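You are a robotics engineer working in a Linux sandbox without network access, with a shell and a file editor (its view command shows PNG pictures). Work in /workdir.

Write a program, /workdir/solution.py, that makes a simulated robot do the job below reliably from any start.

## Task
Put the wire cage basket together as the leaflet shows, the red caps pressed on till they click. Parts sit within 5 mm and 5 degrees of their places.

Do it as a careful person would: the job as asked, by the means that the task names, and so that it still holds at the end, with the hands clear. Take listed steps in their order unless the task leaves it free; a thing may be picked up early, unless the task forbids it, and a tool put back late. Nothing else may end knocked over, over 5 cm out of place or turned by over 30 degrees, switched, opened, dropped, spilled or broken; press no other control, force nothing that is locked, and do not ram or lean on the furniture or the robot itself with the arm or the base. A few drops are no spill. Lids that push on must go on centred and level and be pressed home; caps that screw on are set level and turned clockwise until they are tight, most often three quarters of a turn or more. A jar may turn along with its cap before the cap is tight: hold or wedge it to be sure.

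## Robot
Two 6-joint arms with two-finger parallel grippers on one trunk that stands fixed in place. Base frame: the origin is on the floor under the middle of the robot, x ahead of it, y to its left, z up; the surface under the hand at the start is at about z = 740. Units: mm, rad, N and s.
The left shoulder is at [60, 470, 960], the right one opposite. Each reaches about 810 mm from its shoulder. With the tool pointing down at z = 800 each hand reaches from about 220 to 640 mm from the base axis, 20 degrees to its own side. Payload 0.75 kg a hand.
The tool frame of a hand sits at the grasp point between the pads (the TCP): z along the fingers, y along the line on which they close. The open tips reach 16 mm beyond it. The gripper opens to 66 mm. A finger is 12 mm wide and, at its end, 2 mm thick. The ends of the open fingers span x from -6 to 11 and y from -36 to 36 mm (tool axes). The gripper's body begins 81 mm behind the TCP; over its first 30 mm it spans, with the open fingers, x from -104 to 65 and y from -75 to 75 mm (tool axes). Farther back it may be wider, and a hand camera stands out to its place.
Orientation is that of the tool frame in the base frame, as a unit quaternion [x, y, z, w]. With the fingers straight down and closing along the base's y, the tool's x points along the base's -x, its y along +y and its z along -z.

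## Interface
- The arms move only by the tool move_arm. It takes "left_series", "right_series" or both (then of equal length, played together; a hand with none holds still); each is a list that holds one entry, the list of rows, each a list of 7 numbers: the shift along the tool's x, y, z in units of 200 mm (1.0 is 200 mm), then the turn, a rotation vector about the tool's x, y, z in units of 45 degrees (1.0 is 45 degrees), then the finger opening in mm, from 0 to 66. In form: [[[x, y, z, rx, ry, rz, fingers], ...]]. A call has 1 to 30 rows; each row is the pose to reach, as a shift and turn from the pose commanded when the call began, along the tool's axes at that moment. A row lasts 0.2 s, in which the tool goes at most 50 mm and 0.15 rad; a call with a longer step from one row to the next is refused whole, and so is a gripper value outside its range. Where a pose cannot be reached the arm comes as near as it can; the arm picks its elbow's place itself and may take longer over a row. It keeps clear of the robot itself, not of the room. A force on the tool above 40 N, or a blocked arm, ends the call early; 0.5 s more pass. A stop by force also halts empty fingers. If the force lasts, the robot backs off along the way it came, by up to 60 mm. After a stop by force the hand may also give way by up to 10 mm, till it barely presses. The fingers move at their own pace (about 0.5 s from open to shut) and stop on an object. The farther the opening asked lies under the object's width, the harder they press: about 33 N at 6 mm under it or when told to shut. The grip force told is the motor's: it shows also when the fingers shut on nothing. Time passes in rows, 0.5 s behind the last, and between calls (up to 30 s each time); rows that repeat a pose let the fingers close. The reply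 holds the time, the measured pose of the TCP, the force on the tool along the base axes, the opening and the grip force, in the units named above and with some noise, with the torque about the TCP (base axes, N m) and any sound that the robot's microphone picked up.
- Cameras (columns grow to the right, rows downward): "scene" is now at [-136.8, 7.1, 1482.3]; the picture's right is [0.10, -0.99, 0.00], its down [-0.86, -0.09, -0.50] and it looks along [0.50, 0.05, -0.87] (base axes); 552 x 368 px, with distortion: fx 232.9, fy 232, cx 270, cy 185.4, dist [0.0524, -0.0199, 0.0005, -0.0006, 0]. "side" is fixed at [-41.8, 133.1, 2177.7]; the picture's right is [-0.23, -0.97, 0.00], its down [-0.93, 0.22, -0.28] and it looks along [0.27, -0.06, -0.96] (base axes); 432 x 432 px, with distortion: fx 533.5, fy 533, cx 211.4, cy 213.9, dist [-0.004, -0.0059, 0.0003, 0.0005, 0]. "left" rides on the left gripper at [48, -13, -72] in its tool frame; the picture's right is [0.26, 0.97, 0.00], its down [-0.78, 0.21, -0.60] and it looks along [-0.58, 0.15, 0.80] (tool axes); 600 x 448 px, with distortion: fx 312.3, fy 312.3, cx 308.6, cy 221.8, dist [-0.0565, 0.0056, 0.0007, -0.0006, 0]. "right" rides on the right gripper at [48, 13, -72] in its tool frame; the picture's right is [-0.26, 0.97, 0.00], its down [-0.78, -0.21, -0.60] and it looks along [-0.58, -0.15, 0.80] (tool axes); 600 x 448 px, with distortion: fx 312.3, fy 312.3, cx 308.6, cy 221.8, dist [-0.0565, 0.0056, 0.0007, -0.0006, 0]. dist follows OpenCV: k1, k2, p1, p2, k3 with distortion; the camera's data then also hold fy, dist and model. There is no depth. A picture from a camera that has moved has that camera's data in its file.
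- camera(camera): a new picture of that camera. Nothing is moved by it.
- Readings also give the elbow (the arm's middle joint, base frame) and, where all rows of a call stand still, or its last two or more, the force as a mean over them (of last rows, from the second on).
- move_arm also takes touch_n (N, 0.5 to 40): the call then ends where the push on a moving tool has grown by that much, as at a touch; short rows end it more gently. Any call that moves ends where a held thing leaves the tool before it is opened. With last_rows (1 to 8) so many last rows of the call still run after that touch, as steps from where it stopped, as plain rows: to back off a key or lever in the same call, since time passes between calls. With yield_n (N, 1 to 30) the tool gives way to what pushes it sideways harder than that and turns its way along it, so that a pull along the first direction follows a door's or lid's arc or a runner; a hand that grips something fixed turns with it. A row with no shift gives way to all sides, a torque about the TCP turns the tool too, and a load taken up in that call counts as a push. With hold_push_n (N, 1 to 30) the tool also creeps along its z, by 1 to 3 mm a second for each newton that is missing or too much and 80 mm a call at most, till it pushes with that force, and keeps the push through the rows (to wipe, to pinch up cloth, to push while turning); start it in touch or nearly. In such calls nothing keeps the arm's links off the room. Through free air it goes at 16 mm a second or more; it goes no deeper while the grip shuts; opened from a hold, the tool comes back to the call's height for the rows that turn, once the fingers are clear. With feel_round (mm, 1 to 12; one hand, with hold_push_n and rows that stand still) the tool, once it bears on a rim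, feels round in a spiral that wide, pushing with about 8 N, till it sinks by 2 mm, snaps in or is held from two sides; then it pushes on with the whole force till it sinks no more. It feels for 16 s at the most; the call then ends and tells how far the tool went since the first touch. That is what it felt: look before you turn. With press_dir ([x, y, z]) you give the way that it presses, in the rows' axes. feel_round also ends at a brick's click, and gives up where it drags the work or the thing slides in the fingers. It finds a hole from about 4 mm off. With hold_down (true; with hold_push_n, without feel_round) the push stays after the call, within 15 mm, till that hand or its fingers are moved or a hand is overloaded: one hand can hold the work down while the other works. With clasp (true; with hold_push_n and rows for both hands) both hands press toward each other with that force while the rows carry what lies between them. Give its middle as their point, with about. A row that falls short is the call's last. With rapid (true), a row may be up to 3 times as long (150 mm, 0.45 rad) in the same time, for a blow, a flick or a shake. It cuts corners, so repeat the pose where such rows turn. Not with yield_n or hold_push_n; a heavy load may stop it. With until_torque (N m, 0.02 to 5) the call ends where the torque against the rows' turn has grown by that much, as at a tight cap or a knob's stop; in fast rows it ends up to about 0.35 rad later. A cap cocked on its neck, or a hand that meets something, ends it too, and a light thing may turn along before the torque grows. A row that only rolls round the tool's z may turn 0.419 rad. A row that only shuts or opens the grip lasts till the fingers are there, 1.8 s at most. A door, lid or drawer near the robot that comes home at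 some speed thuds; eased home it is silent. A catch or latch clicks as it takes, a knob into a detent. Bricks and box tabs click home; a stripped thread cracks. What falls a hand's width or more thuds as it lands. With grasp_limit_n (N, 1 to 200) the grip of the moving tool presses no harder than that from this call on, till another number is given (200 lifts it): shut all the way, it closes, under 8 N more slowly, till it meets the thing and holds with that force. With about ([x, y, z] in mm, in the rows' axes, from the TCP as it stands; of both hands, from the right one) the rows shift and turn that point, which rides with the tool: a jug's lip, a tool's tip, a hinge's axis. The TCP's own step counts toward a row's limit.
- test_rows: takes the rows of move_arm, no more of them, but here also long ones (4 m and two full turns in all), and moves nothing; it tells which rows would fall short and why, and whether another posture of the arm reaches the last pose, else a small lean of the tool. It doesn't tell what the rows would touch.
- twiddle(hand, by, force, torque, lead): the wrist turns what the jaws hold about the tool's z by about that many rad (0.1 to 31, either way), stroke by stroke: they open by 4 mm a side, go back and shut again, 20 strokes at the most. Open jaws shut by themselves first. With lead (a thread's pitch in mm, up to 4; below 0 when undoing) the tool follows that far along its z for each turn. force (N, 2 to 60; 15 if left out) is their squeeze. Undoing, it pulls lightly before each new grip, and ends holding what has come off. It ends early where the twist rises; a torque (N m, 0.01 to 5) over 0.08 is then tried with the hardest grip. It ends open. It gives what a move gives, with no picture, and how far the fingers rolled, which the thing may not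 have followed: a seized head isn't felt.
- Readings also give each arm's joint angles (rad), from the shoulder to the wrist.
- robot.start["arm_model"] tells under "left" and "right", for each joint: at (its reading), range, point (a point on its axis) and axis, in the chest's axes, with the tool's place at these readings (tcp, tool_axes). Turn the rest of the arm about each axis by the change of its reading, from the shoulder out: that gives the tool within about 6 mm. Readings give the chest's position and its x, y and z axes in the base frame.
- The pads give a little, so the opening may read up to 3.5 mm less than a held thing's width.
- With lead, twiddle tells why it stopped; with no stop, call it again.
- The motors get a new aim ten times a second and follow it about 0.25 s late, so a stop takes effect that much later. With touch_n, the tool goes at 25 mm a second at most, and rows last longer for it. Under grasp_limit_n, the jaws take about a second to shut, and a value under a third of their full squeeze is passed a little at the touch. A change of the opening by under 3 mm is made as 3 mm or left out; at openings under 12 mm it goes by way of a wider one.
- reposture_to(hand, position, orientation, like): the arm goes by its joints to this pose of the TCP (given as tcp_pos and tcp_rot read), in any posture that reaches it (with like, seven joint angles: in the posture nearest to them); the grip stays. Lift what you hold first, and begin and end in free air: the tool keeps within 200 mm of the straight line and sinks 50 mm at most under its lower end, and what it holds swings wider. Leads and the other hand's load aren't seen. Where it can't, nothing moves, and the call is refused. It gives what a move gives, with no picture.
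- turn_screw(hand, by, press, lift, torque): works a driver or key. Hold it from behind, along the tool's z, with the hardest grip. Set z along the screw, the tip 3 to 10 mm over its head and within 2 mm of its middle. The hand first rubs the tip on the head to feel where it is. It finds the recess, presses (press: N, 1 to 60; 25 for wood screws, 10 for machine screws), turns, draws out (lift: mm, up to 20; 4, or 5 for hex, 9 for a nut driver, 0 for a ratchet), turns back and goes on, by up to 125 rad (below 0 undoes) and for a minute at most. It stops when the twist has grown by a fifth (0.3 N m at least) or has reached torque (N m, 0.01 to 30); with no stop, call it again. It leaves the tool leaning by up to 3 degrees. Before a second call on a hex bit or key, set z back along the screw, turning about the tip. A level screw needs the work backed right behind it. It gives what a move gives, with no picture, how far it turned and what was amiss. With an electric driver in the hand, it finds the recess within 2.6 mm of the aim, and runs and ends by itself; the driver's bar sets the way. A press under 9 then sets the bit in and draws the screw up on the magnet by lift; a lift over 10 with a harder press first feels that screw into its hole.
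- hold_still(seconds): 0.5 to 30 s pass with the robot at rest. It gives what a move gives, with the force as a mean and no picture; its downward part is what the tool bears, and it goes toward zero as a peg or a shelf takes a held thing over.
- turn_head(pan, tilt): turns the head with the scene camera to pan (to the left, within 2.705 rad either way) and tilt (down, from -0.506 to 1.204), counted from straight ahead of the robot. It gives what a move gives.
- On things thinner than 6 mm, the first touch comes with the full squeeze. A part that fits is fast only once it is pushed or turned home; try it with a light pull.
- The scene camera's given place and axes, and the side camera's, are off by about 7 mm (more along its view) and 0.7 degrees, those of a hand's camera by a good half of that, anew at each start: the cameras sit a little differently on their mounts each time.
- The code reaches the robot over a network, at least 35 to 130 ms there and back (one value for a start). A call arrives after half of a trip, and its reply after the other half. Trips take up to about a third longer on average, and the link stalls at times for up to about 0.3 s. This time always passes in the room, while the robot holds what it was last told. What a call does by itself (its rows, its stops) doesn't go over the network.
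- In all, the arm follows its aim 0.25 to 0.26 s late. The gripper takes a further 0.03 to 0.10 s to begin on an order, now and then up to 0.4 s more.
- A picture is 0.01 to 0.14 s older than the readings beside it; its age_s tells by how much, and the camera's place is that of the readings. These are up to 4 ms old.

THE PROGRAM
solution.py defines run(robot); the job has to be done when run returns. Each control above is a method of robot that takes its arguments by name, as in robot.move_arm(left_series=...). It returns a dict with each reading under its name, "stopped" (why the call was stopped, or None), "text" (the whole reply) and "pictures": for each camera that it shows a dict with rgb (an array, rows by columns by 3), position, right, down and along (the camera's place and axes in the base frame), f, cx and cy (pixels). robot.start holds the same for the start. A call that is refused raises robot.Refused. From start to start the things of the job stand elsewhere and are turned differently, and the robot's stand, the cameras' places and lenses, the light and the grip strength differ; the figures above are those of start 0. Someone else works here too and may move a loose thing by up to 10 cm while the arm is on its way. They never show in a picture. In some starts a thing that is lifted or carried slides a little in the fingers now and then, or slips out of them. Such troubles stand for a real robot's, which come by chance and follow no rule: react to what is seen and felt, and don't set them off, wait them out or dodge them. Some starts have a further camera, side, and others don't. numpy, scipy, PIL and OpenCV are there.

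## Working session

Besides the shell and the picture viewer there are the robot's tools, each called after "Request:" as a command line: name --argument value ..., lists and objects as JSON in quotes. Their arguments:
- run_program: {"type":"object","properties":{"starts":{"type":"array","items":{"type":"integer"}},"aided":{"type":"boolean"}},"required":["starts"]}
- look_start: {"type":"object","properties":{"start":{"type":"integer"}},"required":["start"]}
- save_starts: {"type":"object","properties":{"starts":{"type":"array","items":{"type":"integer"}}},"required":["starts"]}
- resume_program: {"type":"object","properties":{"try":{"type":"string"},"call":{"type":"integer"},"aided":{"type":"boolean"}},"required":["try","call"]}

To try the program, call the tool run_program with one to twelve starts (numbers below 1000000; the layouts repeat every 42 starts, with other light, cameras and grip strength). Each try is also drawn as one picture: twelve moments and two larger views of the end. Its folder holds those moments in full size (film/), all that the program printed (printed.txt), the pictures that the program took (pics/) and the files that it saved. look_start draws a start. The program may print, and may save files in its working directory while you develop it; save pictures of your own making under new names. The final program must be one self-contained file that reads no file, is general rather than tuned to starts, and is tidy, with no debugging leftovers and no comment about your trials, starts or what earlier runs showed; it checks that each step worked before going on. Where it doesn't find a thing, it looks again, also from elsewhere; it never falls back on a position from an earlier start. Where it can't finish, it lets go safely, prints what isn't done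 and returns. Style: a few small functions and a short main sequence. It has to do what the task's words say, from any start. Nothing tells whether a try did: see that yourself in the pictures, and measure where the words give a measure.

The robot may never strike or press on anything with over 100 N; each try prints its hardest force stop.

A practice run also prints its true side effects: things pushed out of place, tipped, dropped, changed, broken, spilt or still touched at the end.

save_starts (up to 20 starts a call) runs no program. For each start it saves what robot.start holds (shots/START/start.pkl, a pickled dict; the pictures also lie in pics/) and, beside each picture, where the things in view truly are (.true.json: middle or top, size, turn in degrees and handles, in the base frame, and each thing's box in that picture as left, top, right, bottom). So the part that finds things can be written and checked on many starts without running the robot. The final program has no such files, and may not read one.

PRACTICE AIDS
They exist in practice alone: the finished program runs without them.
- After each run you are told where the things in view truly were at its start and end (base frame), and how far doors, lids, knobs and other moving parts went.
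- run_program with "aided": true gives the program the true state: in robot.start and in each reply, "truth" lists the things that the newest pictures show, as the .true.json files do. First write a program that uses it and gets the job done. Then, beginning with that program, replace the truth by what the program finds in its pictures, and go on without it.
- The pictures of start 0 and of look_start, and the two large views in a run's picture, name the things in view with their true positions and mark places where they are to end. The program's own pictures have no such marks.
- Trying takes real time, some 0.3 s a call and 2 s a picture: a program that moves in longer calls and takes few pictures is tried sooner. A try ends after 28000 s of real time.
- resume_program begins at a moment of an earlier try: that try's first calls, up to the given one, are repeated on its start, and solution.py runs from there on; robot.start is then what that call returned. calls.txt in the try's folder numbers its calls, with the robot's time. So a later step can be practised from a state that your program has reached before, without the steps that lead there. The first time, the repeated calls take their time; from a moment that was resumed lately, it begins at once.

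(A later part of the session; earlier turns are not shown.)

```bash
cd /workdir/dev; cat src/00_head.py src/10_kin.py src/20_shape.py src/25_things.py
```

```text
"""Puts the wire cage basket together: posts, divider, short panels, long panels, caps."""
import functools
import itertools

import cv2
import numpy as np
from scipy.ndimage import maximum_filter1d
from scipy.spatial import ConvexHull
from scipy.spatial.transform import Rotation

TABLE = 740.0
DEG = np.pi / 180


# ---------------------------------------------------------------- poses (4 x 4 matrices, mm and rad)

def shift(x=0.0, y=0.0, z=0.0):
    pose = np.eye(4)
    pose[:3, 3] = x, y, z
    return pose


def turn(axis, angle):
    i, j = {'x': (1, 2), 'y': (2, 0), 'z': (0, 1)}[axis]
    pose = np.eye(4)
    pose[i, i] = pose[j, j] = np.cos(angle)
    pose[j, i], pose[i, j] = np.sin(angle), -np.sin(angle)
    return pose


def make_pose(axes, place):
    pose = shift(*place)
    pose[:3, :3] = axes
    return pose


def inverse(pose):
    return make_pose(pose[:3, :3].T, -pose[:3, 3] @ pose[:3, :3])


def from_step(step):
    return make_pose(cv2.Rodrigues(np.array(step[3:], float))[0], step[:3])


def to_step(pose):
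    return np.r_[pose[:3, 3], Rotation.from_matrix(pose[:3, :3]).as_rotvec()]


def apply(pose, points):
    return np.asarray(points) @ pose[:3, :3].T + pose[:3, 3]


def unit(vectors):
    return vectors / (np.linalg.norm(vectors, axis=-1, keepdims=True) + 1e-12)


def twists(pose):
    """The base-frame motions (v, w) that go with shifts along and turns about a pose's own axes."""
    axes = pose[:3, :3]
    return np.block([[axes, np.cross(pose[:3, 3], axes.T).T], [np.zeros((3, 3)), axes]])


# ---------------------------------------------------------------- arm kinematics

UPPER_ARM, FOREARM, HAND = np.hypot(300, 60), 300.0, 199.8
CRANK = np.arctan2(60, 300)
JOINT_AXES = 'zyyzyz'


def joint_frames(shoulder, q):
    """The frames of the six joints, and last the tool's."""
    frames, pose = [], shift(*shoulder)
    for axis, angle, length in zip(JOINT_AXES, q + [0, CRANK, -CRANK, 0, 0, 0], (0, UPPER_ARM, FOREARM, 0, 0, HAND)):
        frames.append(pose @ turn(axis, angle))
        pose = frames[-1] @ shift(z=length)
    return frames + [pose]


def joints_for(shoulder, tool):
    """The joint angles that reach a tool pose, elbow up; out of reach, those of the stretched arm."""
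    wrist = tool[:3, 3] - HAND * tool[:3, 2] - shoulder
    bend = np.arccos(np.clip((wrist @ wrist - UPPER_ARM ** 2 - FOREARM ** 2) / (2 * UPPER_ARM * FOREARM), -1, 1))
    heading = np.arctan2(wrist[1], wrist[0])
    lean = (np.arctan2(np.hypot(*wrist[:2]), wrist[2])
            - np.arctan2(FOREARM * np.sin(bend), UPPER_ARM + FOREARM * np.cos(bend)))
    rest = (turn('z', heading) @ turn('y', lean + bend)).T @ tool
    return np.array([heading, lean - CRANK, bend + CRANK, np.arctan2(rest[1, 2], rest[0, 2]),
                     np.arccos(np.clip(rest[2, 2], -1, 1)), np.arctan2(rest[2, 1], -rest[2, 0])])



def joint_twists(frames, point):
    """How a point that rides with the tool shifts, and how the tool turns, per radian of each joint."""
    axes = np.array([frame[:3, 'xyz'.index(axis)] for frame, axis in zip(frames, JOINT_AXES)])
    return np.c_[np.cross(axes, point - np.array(frames)[:6, :3, 3]), axes].T


def miss(pose, goal, point):
    """The shift of a point that rides with a pose, and the turn, that bring the pose to a goal."""
    motion = goal @ inverse(pose)
    return np.r_[apply(motion, point) - point, to_step(motion)[3:]]

# ---------------------------------------------------------------- shapes

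ANY, BLACK, DARKER, LIGHTER, RED, WIRE = range(6)   # how the inside of an outline differs from its background


def rectangle(x0, x1, y0, y1, z):
    return np.array([[x0, y0, z], [x1, y0, z], [x1, y1, z], [x0, y1, z]], float)


def circle(radius, z, corners=24):
    angles = np.arange(corners) * 2 * np.pi / corners
    return np.c_[radius * np.cos(angles), radius * np.sin(angles), np.full(corners, z)]


class Shape:
    """Edges to look for and convex solids that hide what lies behind them, in a thing's own frame.

    An edge is a row: its two ends, a vector across each face that meets there, its tone and its radius.
    """

    def __init__(self):
        self.edges, self.solids = np.zeros((0, 14)), []

    def _add(self, a, b, across, other_across, tone, radius=0.0):
        self.edges = np.r_[self.edges, np.c_[a, b, across, other_across, np.tile([tone, radius], (len(a), 1))]]

    def solid(self, *rings, tone=ANY):
        corners = np.concatenate(rings)
        middle = corners.mean(0)
        planes = np.unique(ConvexHull(corners).equations.round(5), axis=0)
        self.solids.append((planes, middle, np.linalg.norm(corners - middle, axis=1).max()))
        if tone is None:
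            return self
        mids = [(ring + np.roll(ring, -1, 0)) / 2 for ring in rings]
        mids = [2 * mids[0].mean(0) - mids[0], *mids, 2 * mids[-1].mean(0) - mids[-1]]
        for k, ring in enumerate(rings):
            self._add(ring, np.roll(ring, -1, 0), mids[k] - mids[k + 1], mids[k + 2] - mids[k + 1], tone)
        for low, high in zip(rings, rings[1:]):
            mid = (low + high) / 2
            self._add(low, high, np.roll(mid, 1, 0) - mid, np.roll(mid, -1, 0) - mid, tone)
        return self

    def box(self, x0, x1, y0, y1, z0, z1, tone=ANY):
        return self.solid(rectangle(x0, x1, y0, y1, z0), rectangle(x0, x1, y0, y1, z1), tone=tone)

    def patch(self, ring, tone):
        across = 2 * ring.mean(0) - ring - np.roll(ring, -1, 0)
        self._add(ring, np.roll(ring, -1, 0), across, across, tone)

    def wire(self, a, b, radius):
        self._add([a], [b], np.zeros((1, 3)), np.zeros((1, 3)), WIRE, radius)



def box_points(box, spacing):
    """Points all over the surface of a box (x0, x1, y0, y1, z0, z1)."""
    box = np.reshape(box, (3, 2))
    grid = np.array(list(itertools.product(*(np.linspace(a, b, int((b - a) / spacing) + 2) for a, b in box))))
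    return grid[np.any(grid[:, :, None] == box, axis=(1, 2))]


class Boxes:
    """Boxes to keep clear of, given as pairs of a pose and the boxes in its frame."""

    def __init__(self, placed):
        pairs = [(inverse(pose), box) for pose, boxes in placed for box in np.reshape(boxes, (-1, 3, 2))]
        self.axes = np.float32([pose[:3, :3] for pose, box in pairs])
        self.middle = np.float32([box.mean(1) - pose[:3, 3] for pose, box in pairs])[..., None]
        self.half = np.float32([np.diff(box) / 2 for pose, box in pairs])

    def clearance(self, points):
        return (abs(self.axes @ np.float32(points).T - self.middle) - self.half).max(1).min()


# ---------------------------------------------------------------- the hand

PAD = shift(2.5, 0, 7)   # the middle of the pads in the tool frame
HAND_BULK = [(-26, 20, -77, 77, -104, -79), (-114, 22, -25, 25, -142, -94), (20, 68, -24, 24, -100, -76),
             (-38, 38, -38, 38, -230, -140)]
HAND_POINTS = np.concatenate([box_points(box, 24) for box in HAND_BULK])
FINGER_RINGS = [rectangle(-3, 8, 0, 2, 16.5), rectangle(-17, 19, 1.5, 17, -20), rectangle(-31, 28, 4, 28, -50),
                rectangle(-27, 25, 4, 28, -80)]
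FINGER_POINTS = np.concatenate([np.linspace(a, b, 4) for a, b in zip(FINGER_RINGS, FINGER_RINGS[1:])]).reshape(-1, 3)


def on_fingers(points, width):
    return [(np.array(points) + [0, width / 2, 0]) * [1, side, 1] for side in (-1, 1)]


def hand_points(width):
    return np.concatenate([HAND_POINTS, *on_fingers(FINGER_POINTS, width)])


def hand_bulk(width):
    slices = [finger[k:k + 8] for finger in on_fingers(FINGER_POINTS, width) for k in (0, 4, 8, 16, 20)]
    slices += on_fingers(FINGER_POINTS[24:], width)
    return HAND_BULK + [np.c_[piece.min(0), piece.max(0)].ravel() for piece in slices]


@functools.cache
def finger_shape(width, outline=False):
    """The fingers at an opening: with the edges that the hand's camera sees, or as a screen only."""
    shape, tip = Shape(), [[-2.5, 0, 16.5], [7.55, 0, 16.55], [7.55, 1.55, 16.55], [-2.5, 1.55, 16.5]]
    root = ([[-26.1, 6.55, -49.5], [18.6, 1.55, -19.5], [14.55, 17.85, -19.5], [-20.2, 19.95, -49.5]] if outline
            else [[-31, 6.5, -62], [19, 1.5, -20], [21, 32, -50], [-31, 30, -62]])
    knuckle = [[(x, y, z) for x, z in ((11, -31), (22, -36), (26, -43), (28, -52), (25, -80), (11, -80))] for y in (4, 29)]
    for rings in on_fingers([tip, root], width):
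        shape.solid(*rings, tone=BLACK if outline else None)
        shape.edges = np.r_[shape.edges[:-8], shape.edges[-4:]]
    for rings in on_fingers(knuckle, width):
        shape.solid(*rings, tone=None)
    return shape


def grasp_at(point, yaw, tilt, roll=0):
    """The tool's pose with the pads at a point: pointing down, but for a tilt about the line on which they close
    and a roll of that line."""
    return shift(*point) @ turn('z', yaw * DEG) @ turn('x', roll * DEG) @ turn('y', np.pi - tilt * DEG) @ inverse(PAD)


# ---------------------------------------------------------------- the things

DECK_TOP, CLIP_TOP, TENON, POST_TOP, STUD_TOP, CAP_TOP = 32.0, 68.0, 22.0, 147.0, 155.0, 18.0
SOCKET_X, SOCKET_Y = 128.0, 88.0
CORNERS = list(itertools.product((-1, 1), repeat=2))


class Kind:
    """A sort of thing: its shapes from near and far, its bulk as boxes, and its grasps, each with a cost.

    Its twins are the turns that leave it the same.
    """

    def __init__(self, name, near, bulk, far=None, width=0, twins=2, grasps=()):
        self.name, self.near, self.far, self.width = name, near, far or near, width
        self.bulk = np.reshape(bulk, (-1, 3, 2)).astype(float)
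        self.middle = self.bulk[0].mean(1)
        self.twins = [turn('z', 2 * np.pi * k / twins) for k in range(twins)]
        self.points = box_points(self.bulk[0], 16)
        own = Boxes([(np.eye(4), bulk)])
        self.grasps = [(grasp, cost) for grasp, cost in grasps if own.clearance(apply(grasp, HAND_POINTS)) > 5]

    def shape_from(self, mm_per_pixel):
        return self.near if mm_per_pixel < 1.7 else self.far


def deck_kind():
    shape = Shape().box(-150, 150, -110, 110, 0, DECK_TOP, BLACK)
    for sx, sy in CORNERS:
        shape.patch(rectangle(-8.2, 8.2, -8.2, 8.2, DECK_TOP) + [sx * SOCKET_X, sy * SOCKET_Y, 0], DARKER)
        cheek = ((3.5, DECK_TOP), (3.5, 59), (7.3, CLIP_TOP))
        shape.solid(*(rectangle(x, 8.3, 59, 81, z) * [sx, sy, 1] for x, z in cheek), tone=DARKER)
    for x in (-95, -70, -45, 45, 70, 95):
        shape.patch(rectangle(x - 5.7, x + 5.7, -59.9, 59.9, DECK_TOP + 0.8), LIGHTER)
    return Kind('deck', shape, [(-150, 150, -110, 110, 0, DECK_TOP), (-9, 9, 59, 81, 0, CLIP_TOP), (-9, 9, -81, -59, 0, CLIP_TOP)])


def post_kind():
    near = Shape().box(-6, 6, -6, 6, TENON, POST_TOP).box(-6.5, 6.5, -6.5, 6.5, 0, TENON + 1)
    near.solid(circle(3.8, POST_TOP, 8), circle(3.8, STUD_TOP, 8), tone=None)
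    for sx, sy in CORNERS:
        near.solid(*(rectangle(w, 14, w, 14, z) * [sx, sy, 1] for w, z in ((3.65, TENON), (3.65, 140), (6.1, POST_TOP))))
    far = Shape().box(-14, 14, -14, 14, TENON, POST_TOP).box(-6.5, 6.5, -6.5, 6.5, 0, TENON + 1)
    grasps = [(grasp_at((0, 0, z), 0, tilt), ((tilt - 20) / 45) ** 2) for z in (125, 80) for tilt in range(-80, 81, 10)]
    return Kind('post', near, (-14, 14, -14, 14, 0, STUD_TOP), far, 28, 4, grasps)


def panel_kind(name, length, height, cells):
    shape, end, top = Shape().box(-26, 26, -3, 3, height - 31, height), length / 2 - 2.5, height - 2.5
    for k, x in enumerate(np.linspace(-end, end, cells + 1)):
        shape.wire((x, 0, 9), (x, 0, height - 9), 1.5 if k % cells else 2.5)
    for k, z in enumerate(np.linspace(2.5, top, 4)):
        shape.wire((6 - end, 0, z), (end - 6, 0, z), 1.5 if k % 3 else 2.5)
    grasps = [(grasp_at((0, 0, height - 14), 0, tilt), (tilt / 45) ** 2) for tilt in range(-40, 41, 8)]
    spots = [x for x in np.linspace(-end, end, 2 * cells + 1)[1::2] if 40 < abs(x) < 70]
    grasps += [(grasp_at((x - 8 * np.sin(tilt * DEG), 0, top), 0, tilt, roll), 2 + (tilt / 40) ** 2 + (roll / 50) ** 2)
               for x in spots for tilt in range(-36, 37, 12) for roll in range(-72, 73, 12)]
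    return Kind(name, shape, (-length / 2, length / 2, -3, 3, 0, height), None, 6, 2, grasps)


def cap_kind():
    shape = Shape().solid(circle(17.4, 0), circle(17.4, 16.3), tone=RED)
    grasps = [(grasp_at((0, 0, 13), 0, tilt), (tilt / 40) ** 2) for tilt in range(-40, 61, 10)]
    return Kind('cap', shape, (-17, 17, -17, 17, 0, CAP_TOP), None, 35, 24, grasps)


def leaflet_kind():
    shape, sheet = Shape(), shift(0, 0, 5.5) @ turn('x', 60 * DEG)
    shape.patch(apply(sheet, rectangle(-210, 210, 0, 300, 0)), ANY)
    shape.solid(*(apply(sheet, rectangle(-210, 210, 0, 300, z)) for z in (-3, -1)), tone=None)
    shape.patch(apply(sheet, rectangle(106, 197, 31, 97, 0)), BLACK)
    shape.patch(apply(sheet, [(-197, 187, 0), (-166, 215, 0), (-105, 191, 0), (-138, 164, 0)]), BLACK)
    return Kind('leaflet', shape, [(-215, 215, z * 0.57 - 5, 195, 0, z + 55) for z in range(0, 260, 54)], twins=1)


DECK, POST, CAP, LEAFLET = deck_kind(), post_kind(), cap_kind(), leaflet_kind()
DIVIDER = panel_kind('divider', 156, 96, 5)
SHORT, LONG = panel_kind('short panel', 162, 123, 5), panel_kind('long panel', 242, 123, 8)
STAND = Kind('post stand', Shape().box(-62, 62, -66, 66, 0, 30, DARKER), (-62, 62, -66, 66, 0, 30))
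RACK_SLOTS = list(zip((DIVIDER, SHORT, SHORT, LONG, LONG), range(-130, 131, 65)))
RACK_CLIPS = [(x - 12, x + 12, y - 9, y + 9, 0, 50) for kind, y in RACK_SLOTS for x in kind.bulk[0, 0] * 0.94]
RACK = Kind('panel rack', Shape().box(-127, 127, -145, 145, 0, 12, DARKER), [(-127, 127, -145, 145, 0, 12)] + RACK_CLIPS, twins=1)
for clip in RACK_CLIPS:
    RACK.near.box(*clip, tone=None)
```

```bash
cd /workdir/dev; cat src/30_view.py src/40_filter.py src/50_arm.py
```

```text
# ---------------------------------------------------------------- pictures

class View:
    """One picture with its lens."""

    def __init__(self, picture):
        self.image = cv2.GaussianBlur(picture['rgb'].astype(np.float32), (0, 0), 0.7)
        self.size = np.array(self.image.shape[1::-1])
        self.focal = np.array([picture['f'], picture.get('fy', picture['f'])])
        self.centre = np.array([picture['cx'], picture['cy']])
        self.dist = picture.get('dist', np.zeros(5))
        axes = np.array([picture['right'], picture['down'], picture['along']]).T
        self.told = make_pose(Rotation.from_matrix(axes).as_matrix(), picture['position'])
        self.grain = max(0.4, np.median(np.abs(np.diff(self.image.mean(2), axis=1))))

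    def project(self, points):
        """Pixels of points given in the camera's frame."""
        x, y = np.moveaxis(points[..., :2] / np.maximum(points[..., 2:], 1), -1, 0)
        k1, k2, p1, p2, k3 = self.dist
        r2 = np.minimum(x * x + y * y, 3)
        scale = 1 + r2 * (k1 + r2 * (k2 + r2 * k3)) + 2 * p1 * y + 2 * p2 * x
        return np.stack([x * scale + p2 * r2, y * scale + p1 * r2], -1) * self.focal + self.centre

    def shows(self, pixels, margin=4):
        return np.all((pixels > margin) & (pixels < self.size - 1 - margin), axis=-1)

    def colours(self, pixels):
        return cv2.remap(self.image, pixels.astype(np.float32), None, cv2.INTER_LINEAR, borderMode=cv2.BORDER_REPLICATE)


def edge_samples(view, shape, pose):
    """Points along the edges that a shape may show, given its pose in the camera's frame."""
    a, b = apply(pose, shape.edges[:, :3]), apply(pose, shape.edges[:, 3:6])
    for near, far in ((a, b), (b, a)):
        cut = (near[:, 2] < 15) & (far[:, 2] > 15)
        near[cut] += (far - near)[cut] * (15 - near[cut, 2:]) / (far - near)[cut, 2:]
    length = np.linalg.norm(view.project(a) - view.project(b), axis=1) * (a[:, 2] > 14)
    count = np.ceil(np.minimum(length, 2000) / 7).astype(int)
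    edge = np.repeat(np.arange(len(a)), count)
    share = (np.arange(len(edge)) - np.repeat(np.cumsum(count) - count, count) + 0.5) / count[edge]
    share = share * a[edge, 2] / (share * a[edge, 2] + (1 - share) * b[edge, 2])
    point = a[edge] + share[:, None] * (b - a)[edge]
    pixel = view.project(point)
    normal = unit(view.project(point + 0.1 * unit(b - a)[edge]) - pixel)[:, ::-1] * [-1, 1]
    first, second = (np.sum((view.project(point + shape.edges[edge, k:k + 3] @ pose[:3, :3].T / 100) - pixel)
                            * normal, axis=1) * 100 for k in (6, 9))
    normal *= np.where(first + second > 0, -1, 1)[:, None]
    tone, radius = shape.edges[edge, 12:].T
    outline = (first * second >= 0) | (np.minimum(abs(first), abs(second)) < 0.3)
    sharp = np.sum(unit(shape.edges[:, 6:9]) * unit(shape.edges[:, 9:12]), axis=1)[edge] > -0.9
    half_width = radius * view.focal[0] / point[:, 2]
    clear = np.where(outline, np.maximum(abs(first), abs(second)) > 2.5 * sharp,
                     sharp & (np.minimum(abs(first), abs(second)) > 3))
    keep = np.where(tone == WIRE, half_width > 0.45, clear) & view.shows(pixel)
    return select(dict(edge=edge, share=share, point=point, pixel=pixel, normal=normal, half_width=half_width,
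                       tone=np.where(outline, tone, ANY), weight=np.minimum(1, length[edge] / 7)), keep)


def select(samples, keep):
    return {key: values[keep] for key, values in samples.items()}


def hidden(points, shape, pose, grow=-0.15):
    """Which points (camera frame) lie behind a shape's solids."""
    result = np.zeros(len(points), bool)
    eye, rays = inverse(pose)[:3, 3], points @ pose[:3, :3]
    directions = unit(rays)
    for planes, middle, radius in shape.solids:
        offset = middle - eye
        near = np.flatnonzero(offset @ offset - np.maximum(directions @ offset, 0) ** 2 < (radius + 2 * abs(grow)) ** 2)
        if len(near):
            rate = rays[near] @ planes[:, :3].T + 1e-9
            meet = -(planes[:, :3] @ eye + planes[:, 3] - grow) / rate
            enter, leave = np.where(rate < 0, meet, 0).max(1), np.where(rate > 0, meet, 1).min(1)
            result[near[np.maximum(enter, 0) < np.minimum(leave, 1)]] = True
    return result


def edge_response(view, samples, reach):
    """How much the picture looks like each sample's edge, pixel by pixel along the sample's normal."""
    half = np.clip(samples['half_width'], 1.2, 14)
    pad = int(half.max()) + 2
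    steps = np.arange(-reach - pad, reach + pad + 1)
    line = samples['pixel'][:, None] + steps[:, None] * samples['normal'][:, None]
    along = samples['normal'][:, None, ::-1] * [-1, 1]
    slope = np.gradient(sum(view.colours(line + k * along) for k in (-2.4, -0.8, 0.8, 2.4)) / 4, axis=1)
    grey, tone = slope.mean(2), samples['tone'][:, None]
    columns = np.arange(len(steps), dtype=np.float32)
    rows = np.repeat(np.arange(len(grey), dtype=np.float32)[:, None], len(steps), 1)
    rise, fall = (cv2.remap(np.maximum(side * grey, 0), (columns + side * half[:, None]).astype(np.float32), rows,
                            cv2.INTER_CUBIC).clip(0) for side in (1, -1))
    response = np.select([tone == BLACK, tone == DARKER, tone == LIGHTER, tone == RED, tone == WIRE],
                         [grey / 2, grey * 1.5, -grey * 1.5, slope @ np.float32([-0.6, 0.3, 0.3]), np.sqrt(rise * fall) / 1.5],
                         np.hypot(grey, 0.3 * (slope[..., 0] - slope[..., 2])))
    return response[:, pad:-pad] / view.grain


def nearest_edges(response):
    """For each pixel along each normal: the offset of the nearest clear edge, and how sure that edge is."""
    left, right = np.roll(response, 1, 1), np.roll(response, -1, 1)
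    peak = (response > left) & (response >= right) & (response > np.maximum(2, 0.35 * maximum_filter1d(response, 9)))
    peak[:, [0, -1]] = False
    columns, last = np.arange(response.shape[1]), response.shape[1] - 1
    before = np.maximum.accumulate(np.where(peak, columns, -999), axis=1)
    after = np.minimum.accumulate(np.where(peak, columns, 999)[:, ::-1], axis=1)[:, ::-1]
    nearest = np.where(columns - before <= after - columns, before, after).clip(0, last)
    offset = columns - last / 2 + 0.5 * (right - left) / np.where(peak, 2 * response - left - right, 1e9)
    sure = peak * response ** 2 / (response ** 2 + 12)
    return np.take_along_axis(offset, nearest, 1), np.take_along_axis(sure, nearest, 1)


# ---------------------------------------------------------------- what is known, and how well

class Belief:
    """A Kalman filter over small corrections to every pose in the room, the arms' and cameras' included."""

    def __init__(self):
        self.mean, self.cov = np.zeros(0), np.zeros((0, 0))
        self.random = np.random.default_rng(0)

    def add(self, spread):
        slots = np.arange(len(spread)) + len(self.mean)
        self.mean, self.cov = np.pad(self.mean, (0, len(spread))), np.pad(self.cov, (0, len(spread)))
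        self.fade(slots, 0, spread)
        return slots

    def fade(self, slots, keep, spread):
        """Keeps only a share of what is known about some corrections, and adds new doubt."""
        self.mean[slots] *= keep
        self.cov[:, slots] *= keep
        self.cov[slots] *= np.reshape(keep, (-1, 1))
        self.cov[slots, slots] += np.square(spread)

    def tie(self, slots, rate):
        """Starts some corrections anew from nought, as following the others at a rate."""
        self.mean[slots] = 0
        self.cov[slots] = rate @ self.cov
        self.cov[:, slots] = self.cov @ rate.T

    def root(self):
        values, vectors = np.linalg.eigh(self.cov)
        return vectors * np.sqrt(values.clip(0))

    def visible(self, view, camera, things, screens):
        """The edge samples that a camera should see, with the pixels that each moves per unit of each correction."""
        eye, eye_motion = camera.locate()
        batches, placed = [], []
        for number, thing in enumerate(things):
            pose, motion = thing.locate()
            pose = inverse(eye) @ pose
            shape = thing.kind.shape_from(np.linalg.norm(pose[:3, 3]) / view.focal[0])
            batch = edge_samples(view, shape, pose)
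            point, normal = batch['point'], batch['normal']
            pull = np.c_[normal, -np.sum(normal * point[:, :2], 1) / point[:, 2]] * view.focal[0] / point[:, 2:]
            batch['rate'] = np.c_[pull, np.cross(point, pull)] @ (twists(inverse(eye)) @ (motion - eye_motion))
            batch['thing'] = np.full(len(point), number)
            batches.append(batch)
            placed.append((shape, pose, -0.15))
        samples = {key: np.concatenate([batch[key] for batch in batches]) for key in batches[0]}
        placed += [(shape, inverse(eye) @ pose, grow) for shape, pose, grow in screens]
        samples = select(samples, ~np.any([hidden(samples['point'], *entry) for entry in placed], axis=0))
        group = samples['thing'] * 1000 + samples['edge']
        crowd, noise2 = np.bincount(group)[group], 0.4 ** 2 + (70 / samples['point'][:, 2]) ** 2
        return dict(samples, noise2=noise2, trust=samples['weight'] / noise2 / (1 + crowd / 3),
                    vote=samples['weight'] / np.sqrt(1 + crowd / 8))

    def observe(self, view, camera, things, screens):
        """Fits the things' edges to a picture. Gives, for each thing, its samples in view and the share that fit."""
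        root, prior = self.root(), self.mean.copy()
        place = np.zeros(len(prior))
        for stage in range(3):
            samples = self.visible(view, camera, things, screens)
            if len(samples['edge']) < 8:
                self.mean = prior
                return {thing: (0, 0.0) for thing in things}
            rate = samples['rate'] @ root
            doubt = np.linalg.norm(rate, axis=1).max() * (1, 0.25, 0)[stage]
            edges = nearest_edges(edge_response(view, samples, int(min(5 + 3 * doubt, 70))))
            place, fit, weight = self._match(samples, rate, edges, place, (1, 0.25, 0)[stage] * (doubt > 1))
            self.mean = prior + root @ place
        self.cov = narrowed(root, rate, weight)
        self.last = samples, edges, fit, weight  # DEV
        seen = np.bincount(samples['thing'], samples['weight'], len(things))
        found = np.bincount(samples['thing'], samples['weight'] * fit, len(things))
        return {thing: (seen[k], found[k] / max(seen[k], 1)) for k, thing in enumerate(things)}

    def _match(self, samples, rate, edges, start, scatter):
        """Draws many guesses to the picture's nearest edges and keeps the one that fits best."""
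        noise2, trust = samples['noise2'], samples['trust']
        values, basis = np.linalg.eigh(rate.T @ (rate * trust[:, None]))
        basis = basis[:, values >= min(0.02, values[-1])]
        gain, origin = rate @ basis, start @ basis
        guesses = origin + scatter * self.random.normal(size=(120 if scatter else 1, len(origin)))
        guesses[0] = origin
        offset, sure = edges
        reach = offset.shape[1] // 2
        for width, kept in ((5, 120), (4, 120), (3, 60), (2, 30), (1.5, 12), (1, 6), (0.8, 3), (0.8, 1))[0 if scatter else 4:]:
            moved = (guesses - origin) @ gain.T
            at = np.arange(len(gain)), np.rint(moved + reach).astype(int).clip(0, 2 * reach)
            fit = sure[at] * np.exp(-0.5 * (offset[at] - moved) ** 2 / (width ** 2 + noise2))
            best = np.argsort(0.5 * np.sum(guesses ** 2, 1) - fit @ samples['vote'])[:kept]
            fit, aims = fit[best], offset[at][best] + gain @ origin
            guesses = np.array([np.linalg.solve(np.eye(len(origin)) + (gain.T * weight) @ gain, (weight * aim) @ gain)
                                for weight, aim in zip(fit * trust, aims)])
        return start + basis @ (guesses[0] - origin), fit[0], fit[0] * trust


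def narrowed(root, rate, weight):
    """The covariance that is left after some measurements."""
    return root @ np.linalg.solve(np.eye(len(root)) + rate.T @ (rate * weight[:, None]), root.T)


def doubt_of(mm, degrees):
    return np.r_[np.broadcast_to(mm, 3), np.broadcast_to(degrees, 3) * DEG]


class Frame:
    """A pose on a parent frame (or in the room), with a correction that the belief keeps."""

    def __init__(self, belief, parent, local, doubt, kind=None):
        self.belief, self.parent, self.local, self.kind = belief, parent, local, kind
        self.slots = belief.add(doubt)

    @property
    def pose(self):
        return (self.parent.pose if self.parent else np.eye(4)) @ self.on_parent

    @property
    def on_parent(self):
        return self.local @ from_step(self.belief.mean[self.slots])

    def locate(self):
        """The pose, and its motion per unit of each of the belief's corrections."""
        pose, motion = self.parent.locate() if self.parent else (np.eye(4), np.zeros((6, len(self.belief.mean))))
        pose = pose @ self.on_parent
        motion[:, self.slots] += twists(pose)
        return pose, motion

    def put(self, parent, local, doubt, motion=None):
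        """Sets the pose anew. Besides its own doubt it may have that of a motion."""
        self.parent, self.local = parent, local
        self.belief.mean[self.slots] = 0
        self.belief.tie(self.slots, twists(inverse(self.pose)) @ (0 * self.belief.cov[:6] if motion is None else motion))
        self.loosen(doubt)

    def hang_on(self, parent, doubt):
        self.put(parent, inverse(parent.pose) @ self.pose, doubt, self.locate()[1] - parent.locate()[1])

    def loosen(self, doubt):
        self.belief.fade(self.slots, 1, doubt)



# ---------------------------------------------------------------- the arms

OPEN = 66.0
PARKED = np.array([0, -0.4, 1.6, 0, 0.5, 0])
JOINT_LIMITS = np.array([(-1.7, 1.7), (-1.2, 1.2), (0.3, 2.6), (-2.8, 2.8), (0.2, 2.15), (-3.08, 3.08)]).T
SAG = np.array([0, 0.019, 0.005, 0, 0.004, 0])                      # a joint rests so far beyond its command
FRICTION = np.array([0.0015, 0.011, 0.008, 0.002, 0.003, 0.002])    # and so far short of it in the way it last went
STIFFNESS = np.array([150, 200, 150, 50, 40, 10]) * 1e3             # N mm a radian
LINK_BULK = [(1, (-85, 35, -45, 45, 0, UPPER_ARM + 25)), (2, (-28, 28, -40, 40, -20, FOREARM))]
LINK_POINTS = [(link, box_points(box, 45)) for link, box in LINK_BULK]
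ARM_SCREENS = [(link, Shape().box(*box, tone=None)) for link, box in LINK_BULK + [(6, box) for box in HAND_BULK]]


class Trouble(Exception):
    """A step did not go as planned."""


class Arm:
    """One arm: where it truly is, given its readings, and how to bring it somewhere."""

    def __init__(self, room, side):
        start = room.robot.start
        self.room, self.side, self.belief = room, side, room.belief
        self.shoulder = np.add(start['arm_model'][side]['point'][1], np.round(start['chest position']))
        self.base = Frame(self.belief, None, shift(*self.shoulder), doubt_of(5, 0.3))
        self.offsets = self.belief.add(np.array([0.7, 0.7, 0.7, 1.6, 1.6, 3]) * DEG)
        self.play = self.belief.add(np.full(6, 0.09 * DEG))
        self.q, self.sag, self.opening, self.load = PARKED, SAG, OPEN, None
        self.take(start)
        self.aim, self.in_step = self.q - SAG, False
        self.lens = View(start['pictures'][side])
        self.camera = Frame(self.belief, self, inverse(self.told(self.q)) @ self.lens.told, doubt_of((3.5, 3.5, 6), 0.4))
        self.pads = Frame(self.belief, self, PAD, doubt_of(0, 0))

    def told(self, q):
        return joint_frames(self.shoulder, q)[-1]

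    def take(self, reply):
        mirror = np.array([-1, 1, 1, -1, 1, -1]) if self.side == 'left' else 1
        q = (np.delete(reply[self.side + '_joint angles'], 2) + 0.0008) * mirror
        self.read(q, make_pose(Rotation.from_quat(reply[self.side + '_tcp_rot']).as_matrix(), reply[self.side + '_tcp_pos']))
        self.width = reply[self.side + '_grip_width']

    def read(self, q, tool, spread=0.0006):
        """Refines coarse joint angles by the reading of the tool's pose."""
        frames, scale = joint_frames(self.shoulder, q), spread / doubt_of(0.15, 0.05)
        rate = joint_twists(frames, tool[:3, 3]) * scale[:, None]
        q = q + np.linalg.solve(np.eye(6) + rate.T @ rate, rate.T @ (miss(frames[-1], tool, tool[:3, 3]) * scale))
        keep = np.exp(-abs(q - self.q) / 0.15)
        self.belief.fade(self.play, keep, 0.09 * DEG * np.sqrt(1 - keep ** 2))
        self.q = q

    @property
    def errors(self):
        return self.belief.mean[self.offsets] + self.belief.mean[self.play]

    def frames(self, q):
        """The true frames of the joints and the tool at given readings."""
        return self.base.pose @ np.array(joint_frames((0, 0, 0), q + self.errors))

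    def joints_to(self, pose):
        """The readings at which the tool truly has a pose."""
        return joints_for(0, inverse(self.base.pose) @ pose) - self.errors

    @property
    def pose(self):
        return self.frames(self.q)[-1]

    def locate(self):
        frames, motion = self.frames(self.q), self.base.locate()[1]
        motion[:, self.offsets] = motion[:, self.play] = joint_twists(frames, 0)
        return frames[-1], motion

    def points(self, q, riding):
        """Points on the arm's links, and some that ride with the tool, at given readings."""
        frames = self.frames(q)
        return np.concatenate([apply(frames[link], points) for link, points in LINK_POINTS + [(6, riding)]])

    def bulk(self):
        frames = self.frames(self.q)
        return [(frames[link], boxes) for link, boxes in LINK_BULK + [(6, hand_bulk(self.width))]]

    def screens(self, own_camera):
        frames = self.frames(self.q)
        body = [] if own_camera else [(shape, frames[link], 3) for link, shape in ARM_SCREENS]
        return body + [(finger_shape(round(self.width)), frames[6], 1 if own_camera else 2.5)]

    def reposture(self, q):
        """Goes to joint angles outright; after that the commanded pose, which rows count from, is known."""
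        tool = self.told(q)
        self.room.take(self.room.robot.reposture_to(
            hand=self.side, position=tool[:3, 3].tolist(), like=np.insert(q, 2, 0).tolist(),
            orientation=Rotation.from_matrix(tool[:3, :3]).as_quat().tolist()))
        self.aim, self.in_step = q, True

    def send(self, aims, opening=None):
        """Commands a series of joint angles, one a row."""
        self.opening = float(self.opening if opening is None else opening)
        for first in range(0, len(aims), 30):
            start, chunk = inverse(self.told(self.aim)), aims[first:first + 30]
            rows = [(to_step(start @ self.told(q)) / doubt_of(200, 45)).tolist() + [self.opening] for q in chunk]
            reply = self.room.take(self.room.robot.move_arm(**{self.side + '_series': [rows]}))
            self.aim = chunk[-1]
            if reply['stopped'] or 'out of reach' in reply['text']:
                self.aim, self.in_step = self.q - SAG, False
                raise Trouble(f"the {self.side} arm was stopped: {reply['stopped'] or 'out of reach'}")
        return reply

    def rows_along(self, corners, pace):
        """Joint angles, row by row, from the present command through some corners; slow at both ends."""
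        if np.any(corners < JOINT_LIMITS[0] - 0.05) or np.any(corners > JOINT_LIMITS[1] + 0.02):
            raise Trouble(f'out of the {self.side} arm\'s reach')
        fine = np.concatenate([np.linspace(a, b, 12) for a, b in zip([self.aim, *corners], corners)])
        tools = [self.told(q) for q in fine]
        steps = [np.linalg.norm(to_step(inverse(a) @ b).reshape(2, 3), axis=1) / (42, 0.125) for a, b in zip(tools, tools[1:])]
        time = np.r_[0, np.cumsum(np.maximum(np.max(steps, axis=1), abs(np.diff(fine, axis=0)).max(1) / 0.25))] / pace
        speed = np.r_[0.5, np.ones(max(0, int(np.ceil(time[-1] - 1.4)))), 0.6, 0.3] if time[-1] > 0.5 else np.ones(1)
        return list(np.array([np.interp(np.cumsum(speed) / speed.sum() * time[-1], time, angle) for angle in fine.T]).T)

    def follow(self, corners, opening=None, pace=1.0, rest=1):
        """Goes through some joint angles, allowing for sag and friction."""
        self.sag = SAG
        rows = self.rows_along(corners + FRICTION * np.tanh(np.diff([self.q, *corners], axis=0) / 0.008) - SAG, pace)
        return self.send(rows + rows[-1:] * rest, opening)

    def glide(self, pose, opening=None, pace=0.4):
        """Goes straight to a true pose."""
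        here = self.pose
        step = to_step(inverse(here) @ pose)
        shares = np.linspace(0, 1, int(np.linalg.norm(step[:3]) / 20) + 2)[1:]
        return self.follow([self.joints_to(here @ from_step(share * step)) for share in shares], opening, pace)

    def nudge(self, pose, point):
        """One short step to a true pose, most exact at a point. The stickiest joints stay still where they can."""
        frames, slack = self.frames(self.q), doubt_of((0.2, 0.2, 1.2), (0.7, 0.7, 0.2))
        rate, wanted = joint_twists(frames, point) / slack[:, None], miss(frames[-1], pose, point) / slack
        step = self.joints_to(pose) - self.q
        for moving in ([1, 1, 0, 1, 1, 1], [1, 0, 0, 1, 1, 1]):
            fewer = np.linalg.lstsq(rate * moving, wanted, rcond=1e-4)[0] * moving
            if np.linalg.norm(rate @ fewer - wanted) < 1:
                step = fewer
        goal = self.q + step
        rows = self.rows_along([goal - self.sag + FRICTION * np.tanh(step / 0.001)], 0.3)
        self.send(rows + rows[-1:])
        self.sag = np.clip(self.sag + 0.5 * (self.q - goal) * (step != 0), SAG - 0.02, SAG + 0.02)

    def press(self, q, force, point, sway=0.0):
        """Bears down at a point, from given joint angles; with sway, the point is led round a spiral that wide."""
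        rate = joint_twists(self.frames(q), point)
        give = -rate[2] * force / STIFFNESS
        aim = q - self.sag + give + FRICTION * np.tanh(give / 0.002)
        rows = self.rows_along([aim], 0.2)
        if sway:
            angles = np.linspace(0, 6 * np.pi, 22)[1:]
            spiral = sway * np.sqrt(angles / angles[-1]) * [np.cos(angles), np.sin(angles)]
            rows += list(aim + (np.linalg.pinv(rate[:2] * [1, 0, 0, 1, 1, 0]) @ spiral).T)
        return self.send(rows + [aim] * 2)

    def grip(self, opening):
        return self.send([self.aim] * 2, opening)
```

```bash
cd /workdir/dev; cat src/60_room.py src/65_find.py src/70_plan.py src/75_survey.py
```

```text
# ---------------------------------------------------------------- the room

class Room:
    """The robot, the things, and the belief that ties them together."""

    def __init__(self, robot):
        self.robot, self.belief = robot, Belief()
        self.arms = [Arm(self, 'left'), Arm(self, 'right')]
        self.head = Frame(self.belief, None, np.eye(4), doubt_of((8, 8, 12), 0.9))
        self.things, self.wall = [], 760.0

    def take(self, reply):
        for arm in self.arms:
            arm.take(reply)
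        return reply

    def add(self, kind, parent, local, doubt):
        self.things.append(Frame(self.belief, parent, local, doubt, kind))
        return self.things[-1]

    def all(self, kind):
        return [thing for thing in self.things if thing.kind is kind]

    def other(self, arm):
        return self.arms[arm is self.arms[0]]

    def screens(self, viewer):
        return [screen for arm in self.arms for screen in arm.screens(arm is viewer)]

    def picture(self, arm=None):
        """A picture from an arm's camera, or else from the head's."""
        name = arm.side if arm else 'scene'
        view = View(self.robot.camera(camera=name)['pictures'][name])
        if arm:
            arm.read(arm.q, view.told @ inverse(arm.camera.local), 0.002)
        else:
            self.head.local = view.told
        return view, arm.camera if arm else self.head

    def look(self, arm=None):
        """Takes a picture and learns from it. Gives, for each thing, its samples in view and the share that fit."""
        return self.belief.observe(*self.picture(arm), self.things, self.screens(arm))

    def obstacles(self, but=(), arm=None):
        """The table, the wall, the robot's stand and the things, and one arm if it is given."""
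        fixed = [(0, 2000, -2000, 2000, 0, TABLE), (self.wall, 2000, -2000, 2000, 0, 2000), (-900, 185, -900, 900, 0, 835)]
        things = [(thing.pose, thing.kind.bulk) for thing in self.things if thing not in but]
        return Boxes([(np.eye(4), fixed)] + things + (arm.bulk() if arm else []))


def gauge_camera(room, arm):
    """Learns where a hand's camera sits from the outlines of its fingers."""
    for opening in (24, OPEN):
        arm.grip(opening)
        arm.pads.put(arm, np.eye(4), doubt_of(0.15, 0.05))
        arm.pads.kind = Kind('fingers', finger_shape(arm.width, True), HAND_BULK)
        room.belief.observe(*room.picture(arm), [arm.pads], [])


# ---------------------------------------------------------------- finding things by their colours

CELL = 5.0
FLOOR_PLAN = np.stack(np.meshgrid(np.arange(160, 1000, CELL), np.arange(-700, 700, CELL), [TABLE]), -1)[:, :, 0]
# For each kind, patches that stand out from what is round them: colour, middle, length, width and rim.
PATCHES = {DECK: [('black', (0, 0, 22), 300, 225, 24)],
           STAND: [('wood', (0, 0, 14), 130, 130, 20)],
           RACK: [('wood', (0, 0, 10), 254, 290, 20), ('yellow', (0, -130, 93), 52, 22, 16)],
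           LEAFLET: [('black', (151, 32, 61), 88, 90, 16), ('black', (-151, 95, 169), 66, 56, 20)],
           CAP: [('red', (0, 0, 11), 33, 33, 12)]}


def colour_maps(view, eye):
    """For each colour, how much each pixel has it. The table counts as white."""
    pixels = view.project(apply(inverse(eye), FLOOR_PLAN[70:-70, 44:108]))
    table = view.colours(pixels)[view.shows(pixels)]
    bright = table[np.argsort(table.sum(1))[len(table) // 2:]]
    red, green, blue = np.moveaxis(view.image / np.median(bright, axis=0) + 0.02, -1, 0)
    warm, reddish = np.log(green / blue), np.log(red / green)
    maps = dict(black=(0.5 - red) / 0.12, wood=np.minimum(warm - 0.1, reddish - 0.08) / 0.1,
                yellow=np.minimum(warm - 0.6, green - 0.4) / 0.15, red=(reddish - 1.5 * warm.clip(0) - 0.25) / 0.2)
    return {name: np.float32(values.clip(0, 1)) for name, values in maps.items()}


def search(view, eye, kind, screens=()):
    """The pose on the table at which a picture looks most like a kind of thing, and how much, up to 1."""
    maps, layers = colour_maps(view, eye), []
    for colour, middle, *_ in PATCHES[kind]:
        points = apply(inverse(eye), FLOOR_PLAN + [0, 0, middle[2]])
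        layer = cv2.remap(maps[colour], np.float32(view.project(points)), None, cv2.INTER_LINEAR)
        for shape, pose, grow in screens:
            layer[layer > 0] *= ~hidden(points[layer > 0], shape, inverse(eye) @ pose, grow)
        layers.append(layer)
    reach = int(max(np.hypot(*np.abs(middle[:2]) + np.array(size) / 2 + rim) for _, middle, *size, rim in PATCHES[kind]) / CELL)
    around = np.moveaxis(np.mgrid[-reach:reach + 1, -reach:reach + 1][::-1], 0, -1) * CELL
    best = 0, None
    for yaw in np.arange(0, 360 / len(kind.twins), 3) * DEG:
        score = 1
        for layer, (_, middle, *size, rim) in zip(layers, PATCHES[kind]):
            outside = np.max(abs(around @ turn('z', yaw)[:2, :2] - middle[:2]) - np.array(size) / 2, axis=-1)
            core, whole = (np.clip((edge - outside) / CELL + 0.5, 0, 1) for edge in (0, rim))
            kernel = core / core.sum() - 2 * (whole - core) / np.sum(whole - core)
            score *= cv2.filter2D(layer, -1, kernel, borderType=cv2.BORDER_REPLICATE).clip(0) ** (1 / len(layers))
        if score.max() > best[0]:
            best = score.max(), shift(*FLOOR_PLAN.reshape(-1, 3)[score.argmax()]) @ turn('z', yaw)
    return best


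# ---------------------------------------------------------------- planning

STAND_OFF = 55.0


def strain(q):
    """The cost of a posture: none well inside the joints' ranges, endless at their ends."""
    room = np.minimum(q - JOINT_LIMITS[0], JOINT_LIMITS[1] - q) - [0, 0.05, 0.2, 0, 0.05, 0.1]
    return np.inf if room.min() < 0 else 5 * np.sum(np.maximum(1 - room / [0.1, 0.15, 0.5, 0.3, 0.2, 0.2], 0) ** 2)


def crowding(clearance, enough=12.0):
    return np.inf if clearance < 1.5 else 4 * max(1 - clearance / enough, 0) ** 2


def opening_for(kind):
    return min(kind.width + 24, OPEN)


def spare_room(arm, corners, riding, obstacles):
    """By how much a route is clearer than it should be; near its ends it may be tight."""
    route = np.concatenate([np.linspace(a, b, int(np.abs((b - a) * [30, 30, 25, 12, 14, 7]).max()) + 2)
                            for a, b in zip(corners, corners[1:])])
    points = np.array([arm.points(q, riding) for q in route])
    gone = np.r_[0, np.cumsum(np.linalg.norm(np.diff(points, axis=0), axis=2).max(1))]
    clear = np.array([obstacles.clearance(cloud) for cloud in points])
    return np.min(clear - np.minimum(28, np.minimum(clear[0] + gone / 5, clear[-1] + (gone[-1] - gone) / 5) - 3))


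def travel(room, arm, goal, opening=None):
    """Goes to some joint angles, over or round whatever is in the way."""
    riding = hand_points(max(arm.width, opening or 0))
    if arm.load:
        riding = np.r_[riding, apply(inverse(arm.pose) @ arm.load.pose, arm.load.kind.points)]
    obstacles, rise = room.obstacles([arm.load], room.other(arm)), np.array([0, -1, 0.3, 0, 0.4, 0])
    lifts = sorted(itertools.product((0, 0.15, 0.35, 0.6), repeat=2), key=sum)
    routes = [[arm.q + first * rise, goal + last * rise] for first, last in lifts]
    routes += [[first, PARKED + 0.3 * rise, last] for first, last in routes[::5]]
    best = -np.inf, None
    for vias in routes:
        corners = [*np.clip(vias, *JOINT_LIMITS), goal]
        best = max(best, (spare_room(arm, [arm.q] + corners, riding, obstacles), corners), key=lambda entry: entry[0])
        if best[0] >= 0:
            break
    if best[0] < 0: note('tight route', arm.side, best[0])  # DEV
    if best[0] < -18:
        raise Trouble(f'no free way for the {arm.side} arm')
    corners = [q for q, before in zip(best[1], [arm.q] + best[1]) if np.any(q != before)]
    arm.follow(corners or [goal], opening, 0.8 if arm.load else 1.0, rest=2)


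def park(room, arm):
    if abs(arm.q - PARKED).max() > 0.15:
        travel(room, arm, PARKED)
    if not arm.in_step:
        arm.reposture(PARKED)


def rate_grasp(arm, kind, grasp, pose, lift, obstacles):
    """The cost of holding a part at a pose and a lift above it, and the twin of that pose that is best for it."""
    best = np.inf, None
    for twin in kind.twins:
        tool = pose @ twin @ grasp
        cost = strain(arm.joints_to(shift(z=lift) @ tool))
        if cost < best[0]:
            near, back = arm.joints_to(tool), arm.joints_to(tool @ shift(z=-STAND_OFF))
            cost = max(cost, strain(near), strain(back) / 2)
        if cost < best[0]:
            stages = (near, opening_for(kind)), ((near + back) / 2, opening_for(kind)), (back, OPEN)
            cost += crowding(min(obstacles.clearance(arm.points(q, hand_points(width))) for q, width in stages))
        if cost < best[0]:
            best = cost, twin
    return best


def rate_grasps(room, arm, part, pose, lift):
    """Each grasp's cost and best twin."""
    obstacles = room.obstacles([part])
    return [rate_grasp(arm, part.kind, grasp, pose, lift, obstacles) for grasp, _ in part.kind.grasps]


def meeting_pose(room, part, holds):
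    """A pose in the air at which both arms reach their grasps on a part."""
    best, obstacles = (8, None), room.obstacles([part])
    for place, yaw in itertools.product(((330, 0, 940), (400, 0, 940), (360, 0, 990)), range(0, 360, 15)):
        pose = shift(*place) @ turn('z', yaw * DEG)
        postures = [(arm, arm.joints_to(pose @ grasp @ shift(z=-back))) for arm, grasp in holds for back in (0, STAND_OFF)]
        cost = max(strain(q) for arm, q in postures) + sum(abs(q[3]) for arm, q in postures) / 10
        if cost < best[0]:
            cost += crowding(min(obstacles.clearance(arm.points(q, hand_points(OPEN))) for arm, q in postures) - 10, 25)
        if cost < best[0]:
            best = cost, pose
    return best[1]


def hands_apart(grasp, other):
    boxes = Boxes([(grasp, hand_bulk(40))])
    return min(boxes.clearance(apply(other @ shift(z=-back), hand_points(50))) for back in (0, STAND_OFF))


def plan_carry(room, part, seat):
    """How a part gets to its seat: the arms that hold it in turn with their grasps, and where they meet if they are two."""
    grasps, picks, puts = part.kind.grasps, {}, {}
    for arm in room.arms:
        for found, pose, lift in ((picks, part.pose, 50), (puts, seat.pose, seat.depth + 12)):
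            found.update({(arm, k): (cost + grasps[k][1], twin @ grasps[k][0])
                          for k, (cost, twin) in enumerate(rate_grasps(room, arm, part, pose, lift)) if cost < np.inf})
    pairs = [(picks[a][0] + puts[b][0] + (-grasps[a[1]][1] if a == b else 5), a, b)
             for a in picks for b in puts if a == b or a[0] is not b[0]]
    for cost, a, b in sorted(pairs, key=lambda pair: pair[0]):
        if a == b:
            note('plan', part.kind.name, cost, a[0].side, describe(picks[a][1]))  # DEV
            return [(a[0], picks[a][1])], None
        for twin in part.kind.twins:
            holds = [(a[0], picks[a][1]), (b[0], twin @ puts[b][1])]
            if hands_apart(holds[0][1], holds[1][1]) > 18 and (pose := meeting_pose(room, part, holds)) is not None:
                note('plan', part.kind.name, cost, [(h[0].side, describe(h[1])) for h in holds], pose[:3, 3])  # DEV
                return holds, pose
    raise Trouble(f'no way to bring the {part.kind.name} to its place')


def gazes(arm, target, distances, obstacles):
    """Postures from which an arm's camera has a point in the free part of its picture."""
    heading = np.arctan2(*(target - arm.shoulder)[1::-1]) / DEG
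    for distance, swing, tilt in itertools.product(distances, (0, -35, 35, -70, 70), (25, 0, 50)):
        seen = apply(arm.camera.local, np.array([0, -0.28, 0.96]) * distance)
        q = arm.joints_to(grasp_at(target, heading + swing, tilt) @ PAD @ shift(*-seen))
        if strain(q) < 4 and obstacles.clearance(arm.points(q, hand_points(OPEN))) > 35:
            yield q


def relative_motion(thing, other, points):
    """How points move with one thing against another, per unit of each of the belief's corrections."""
    motion = thing.locate()[1] - other.locate()[1]
    return np.concatenate([twists(shift(*-point))[:3] @ motion for point in points])


def turn_to(room, arm, target, motion, distances=(180, 250, 340, 450)):
    """Brings an arm's camera to where its picture of a point tells most about some motion."""
    belief, here, root = room.belief, arm.q, room.belief.root()

    def doubt_left(q):
        arm.q = q
        samples = belief.visible(arm.lens, arm.camera, room.things, room.screens(arm))
        arm.q = here
        return np.sum(motion @ narrowed(root, samples['rate'] @ root, samples['trust'] / 3) * motion)

    postures = list(itertools.islice(gazes(arm, target, distances, room.obstacles(arm=room.other(arm))), 16))
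    if postures:
        travel(room, arm, min(postures, key=doubt_left), OPEN)


# ---------------------------------------------------------------- getting to know the room

def lookouts(room):
    """Readies one camera after another to look over the table: the head's, then the hands' from several places."""
    yield None
    yield None
    for arm in room.arms[::-1]:
        for x, y in ((620, 300), (380, 330), (330, 60), (560, 60)):
            target = np.array([x, y * np.sign(arm.shoulder[1]), TABLE])
            for q in itertools.islice(gazes(arm, target, (450, 520), room.obstacles()), 1):
                travel(room, arm, q, OPEN)
                yield arm
        park(room, arm)


def set_found(thing, camera, pose):
    """Stands a thing where a camera saw it on the table; it shares that camera's error."""
    eye, motion = camera.locate()
    ray, motion = pose[:3, 3] - eye[:3, 3], twists(shift(*-pose[:3, 3])) @ motion
    motion[:3] -= np.outer(ray / ray[2], motion[2])
    motion[3:5] = 0
    doubt = doubt_of((3, 3, 0.2), 0.05) if thing.kind is CAP else doubt_of((8, 8, 0.2), (0.05, 0.05, 3))
    thing.put(None, pose, doubt, twists(shift(*pose[:3, 3])) @ motion)


def find(room, kind):
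    """Looks for a kind of thing till it is found."""
    for viewer in lookouts(room):
        view, camera = room.picture(viewer)
        screens = room.screens(viewer) + [(thing.kind.far, thing.pose, 3) for thing in room.things]
        score, pose = search(view, camera.pose, kind, screens)
        note('find', kind.name, float(score))  # DEV
        if score > 0.25:
            thing = room.add(kind, None, pose, doubt_of(0, 0))
            set_found(thing, camera, pose)
            return thing
    raise Trouble(f'no {kind.name} is to be seen')


def square_up(room, arm, stand):
    """The stand is nearly square: tries it both ways round and keeps the way that fits a picture better."""
    belief, picture, screens = room.belief, room.picture(arm), room.screens(arm)
    before, tries = (belief.mean, belief.cov, stand.local), []
    for angle in (0, np.pi / 2):
        belief.mean, belief.cov, stand.local = map(np.copy, before)
        stand.put(None, stand.pose @ turn('z', angle), doubt_of(0, 0), stand.locate()[1])
        fits = belief.observe(*picture, room.things, screens)
        tries.append((sum(fits[thing][1] for thing in [stand] + room.all(POST)), belief.mean, belief.cov, stand.local))
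    note('square', tries[0][0], tries[1][0])  # DEV
    _, belief.mean, belief.cov, stand.local = max(tries, key=lambda entry: entry[0])


def survey(room):
    """Parks the arms, finds the things, and learns each arm's errors from a few looks at them. Gives the deck."""
    for arm in room.arms:
        arm.glide(shift(z=max(5, TABLE + 300 - arm.pose[2, 3])) @ arm.pose)
        arm.reposture(PARKED)
        gauge_camera(room, arm)
    room.take(room.robot.turn_head(pan=0.0, tilt=0.85))
    deck, rack, stand, _ = (find(room, kind) for kind in (DECK, RACK, STAND, LEAFLET))
    for kind, y in RACK_SLOTS:
        room.add(kind, rack, shift(0, y, 12), doubt_of((1, 0.7, 0.3), (1.5, 0.2, 0.4)))
    room.belief.observe(*room.picture(), [thing for thing in room.things if thing is not stand], room.screens(None))
    for sx, sy in CORNERS:
        room.add(POST, stand, shift(36 * sx, 40 * sy, 8), doubt_of(0.4, 0.6))
    room.wall = room.all(LEAFLET)[0].pose[0, 3] + 190
    for holder in (stand, rack):
        arm = min(room.arms, key=lambda arm: abs(arm.shoulder[1] - holder.pose[1, 3]))
        errors = np.eye(len(room.belief.mean))[arm.offsets]
        for thing in (holder, deck, deck, holder):
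            turn_to(room, arm, apply(thing.pose, (0, 0, 50)), errors, (340, 450))
            if thing is stand and not room.squared:
                square_up(room, arm, stand);room.squared=1
            else:
                room.look(arm)
        park(room, arm)
    return deck
```

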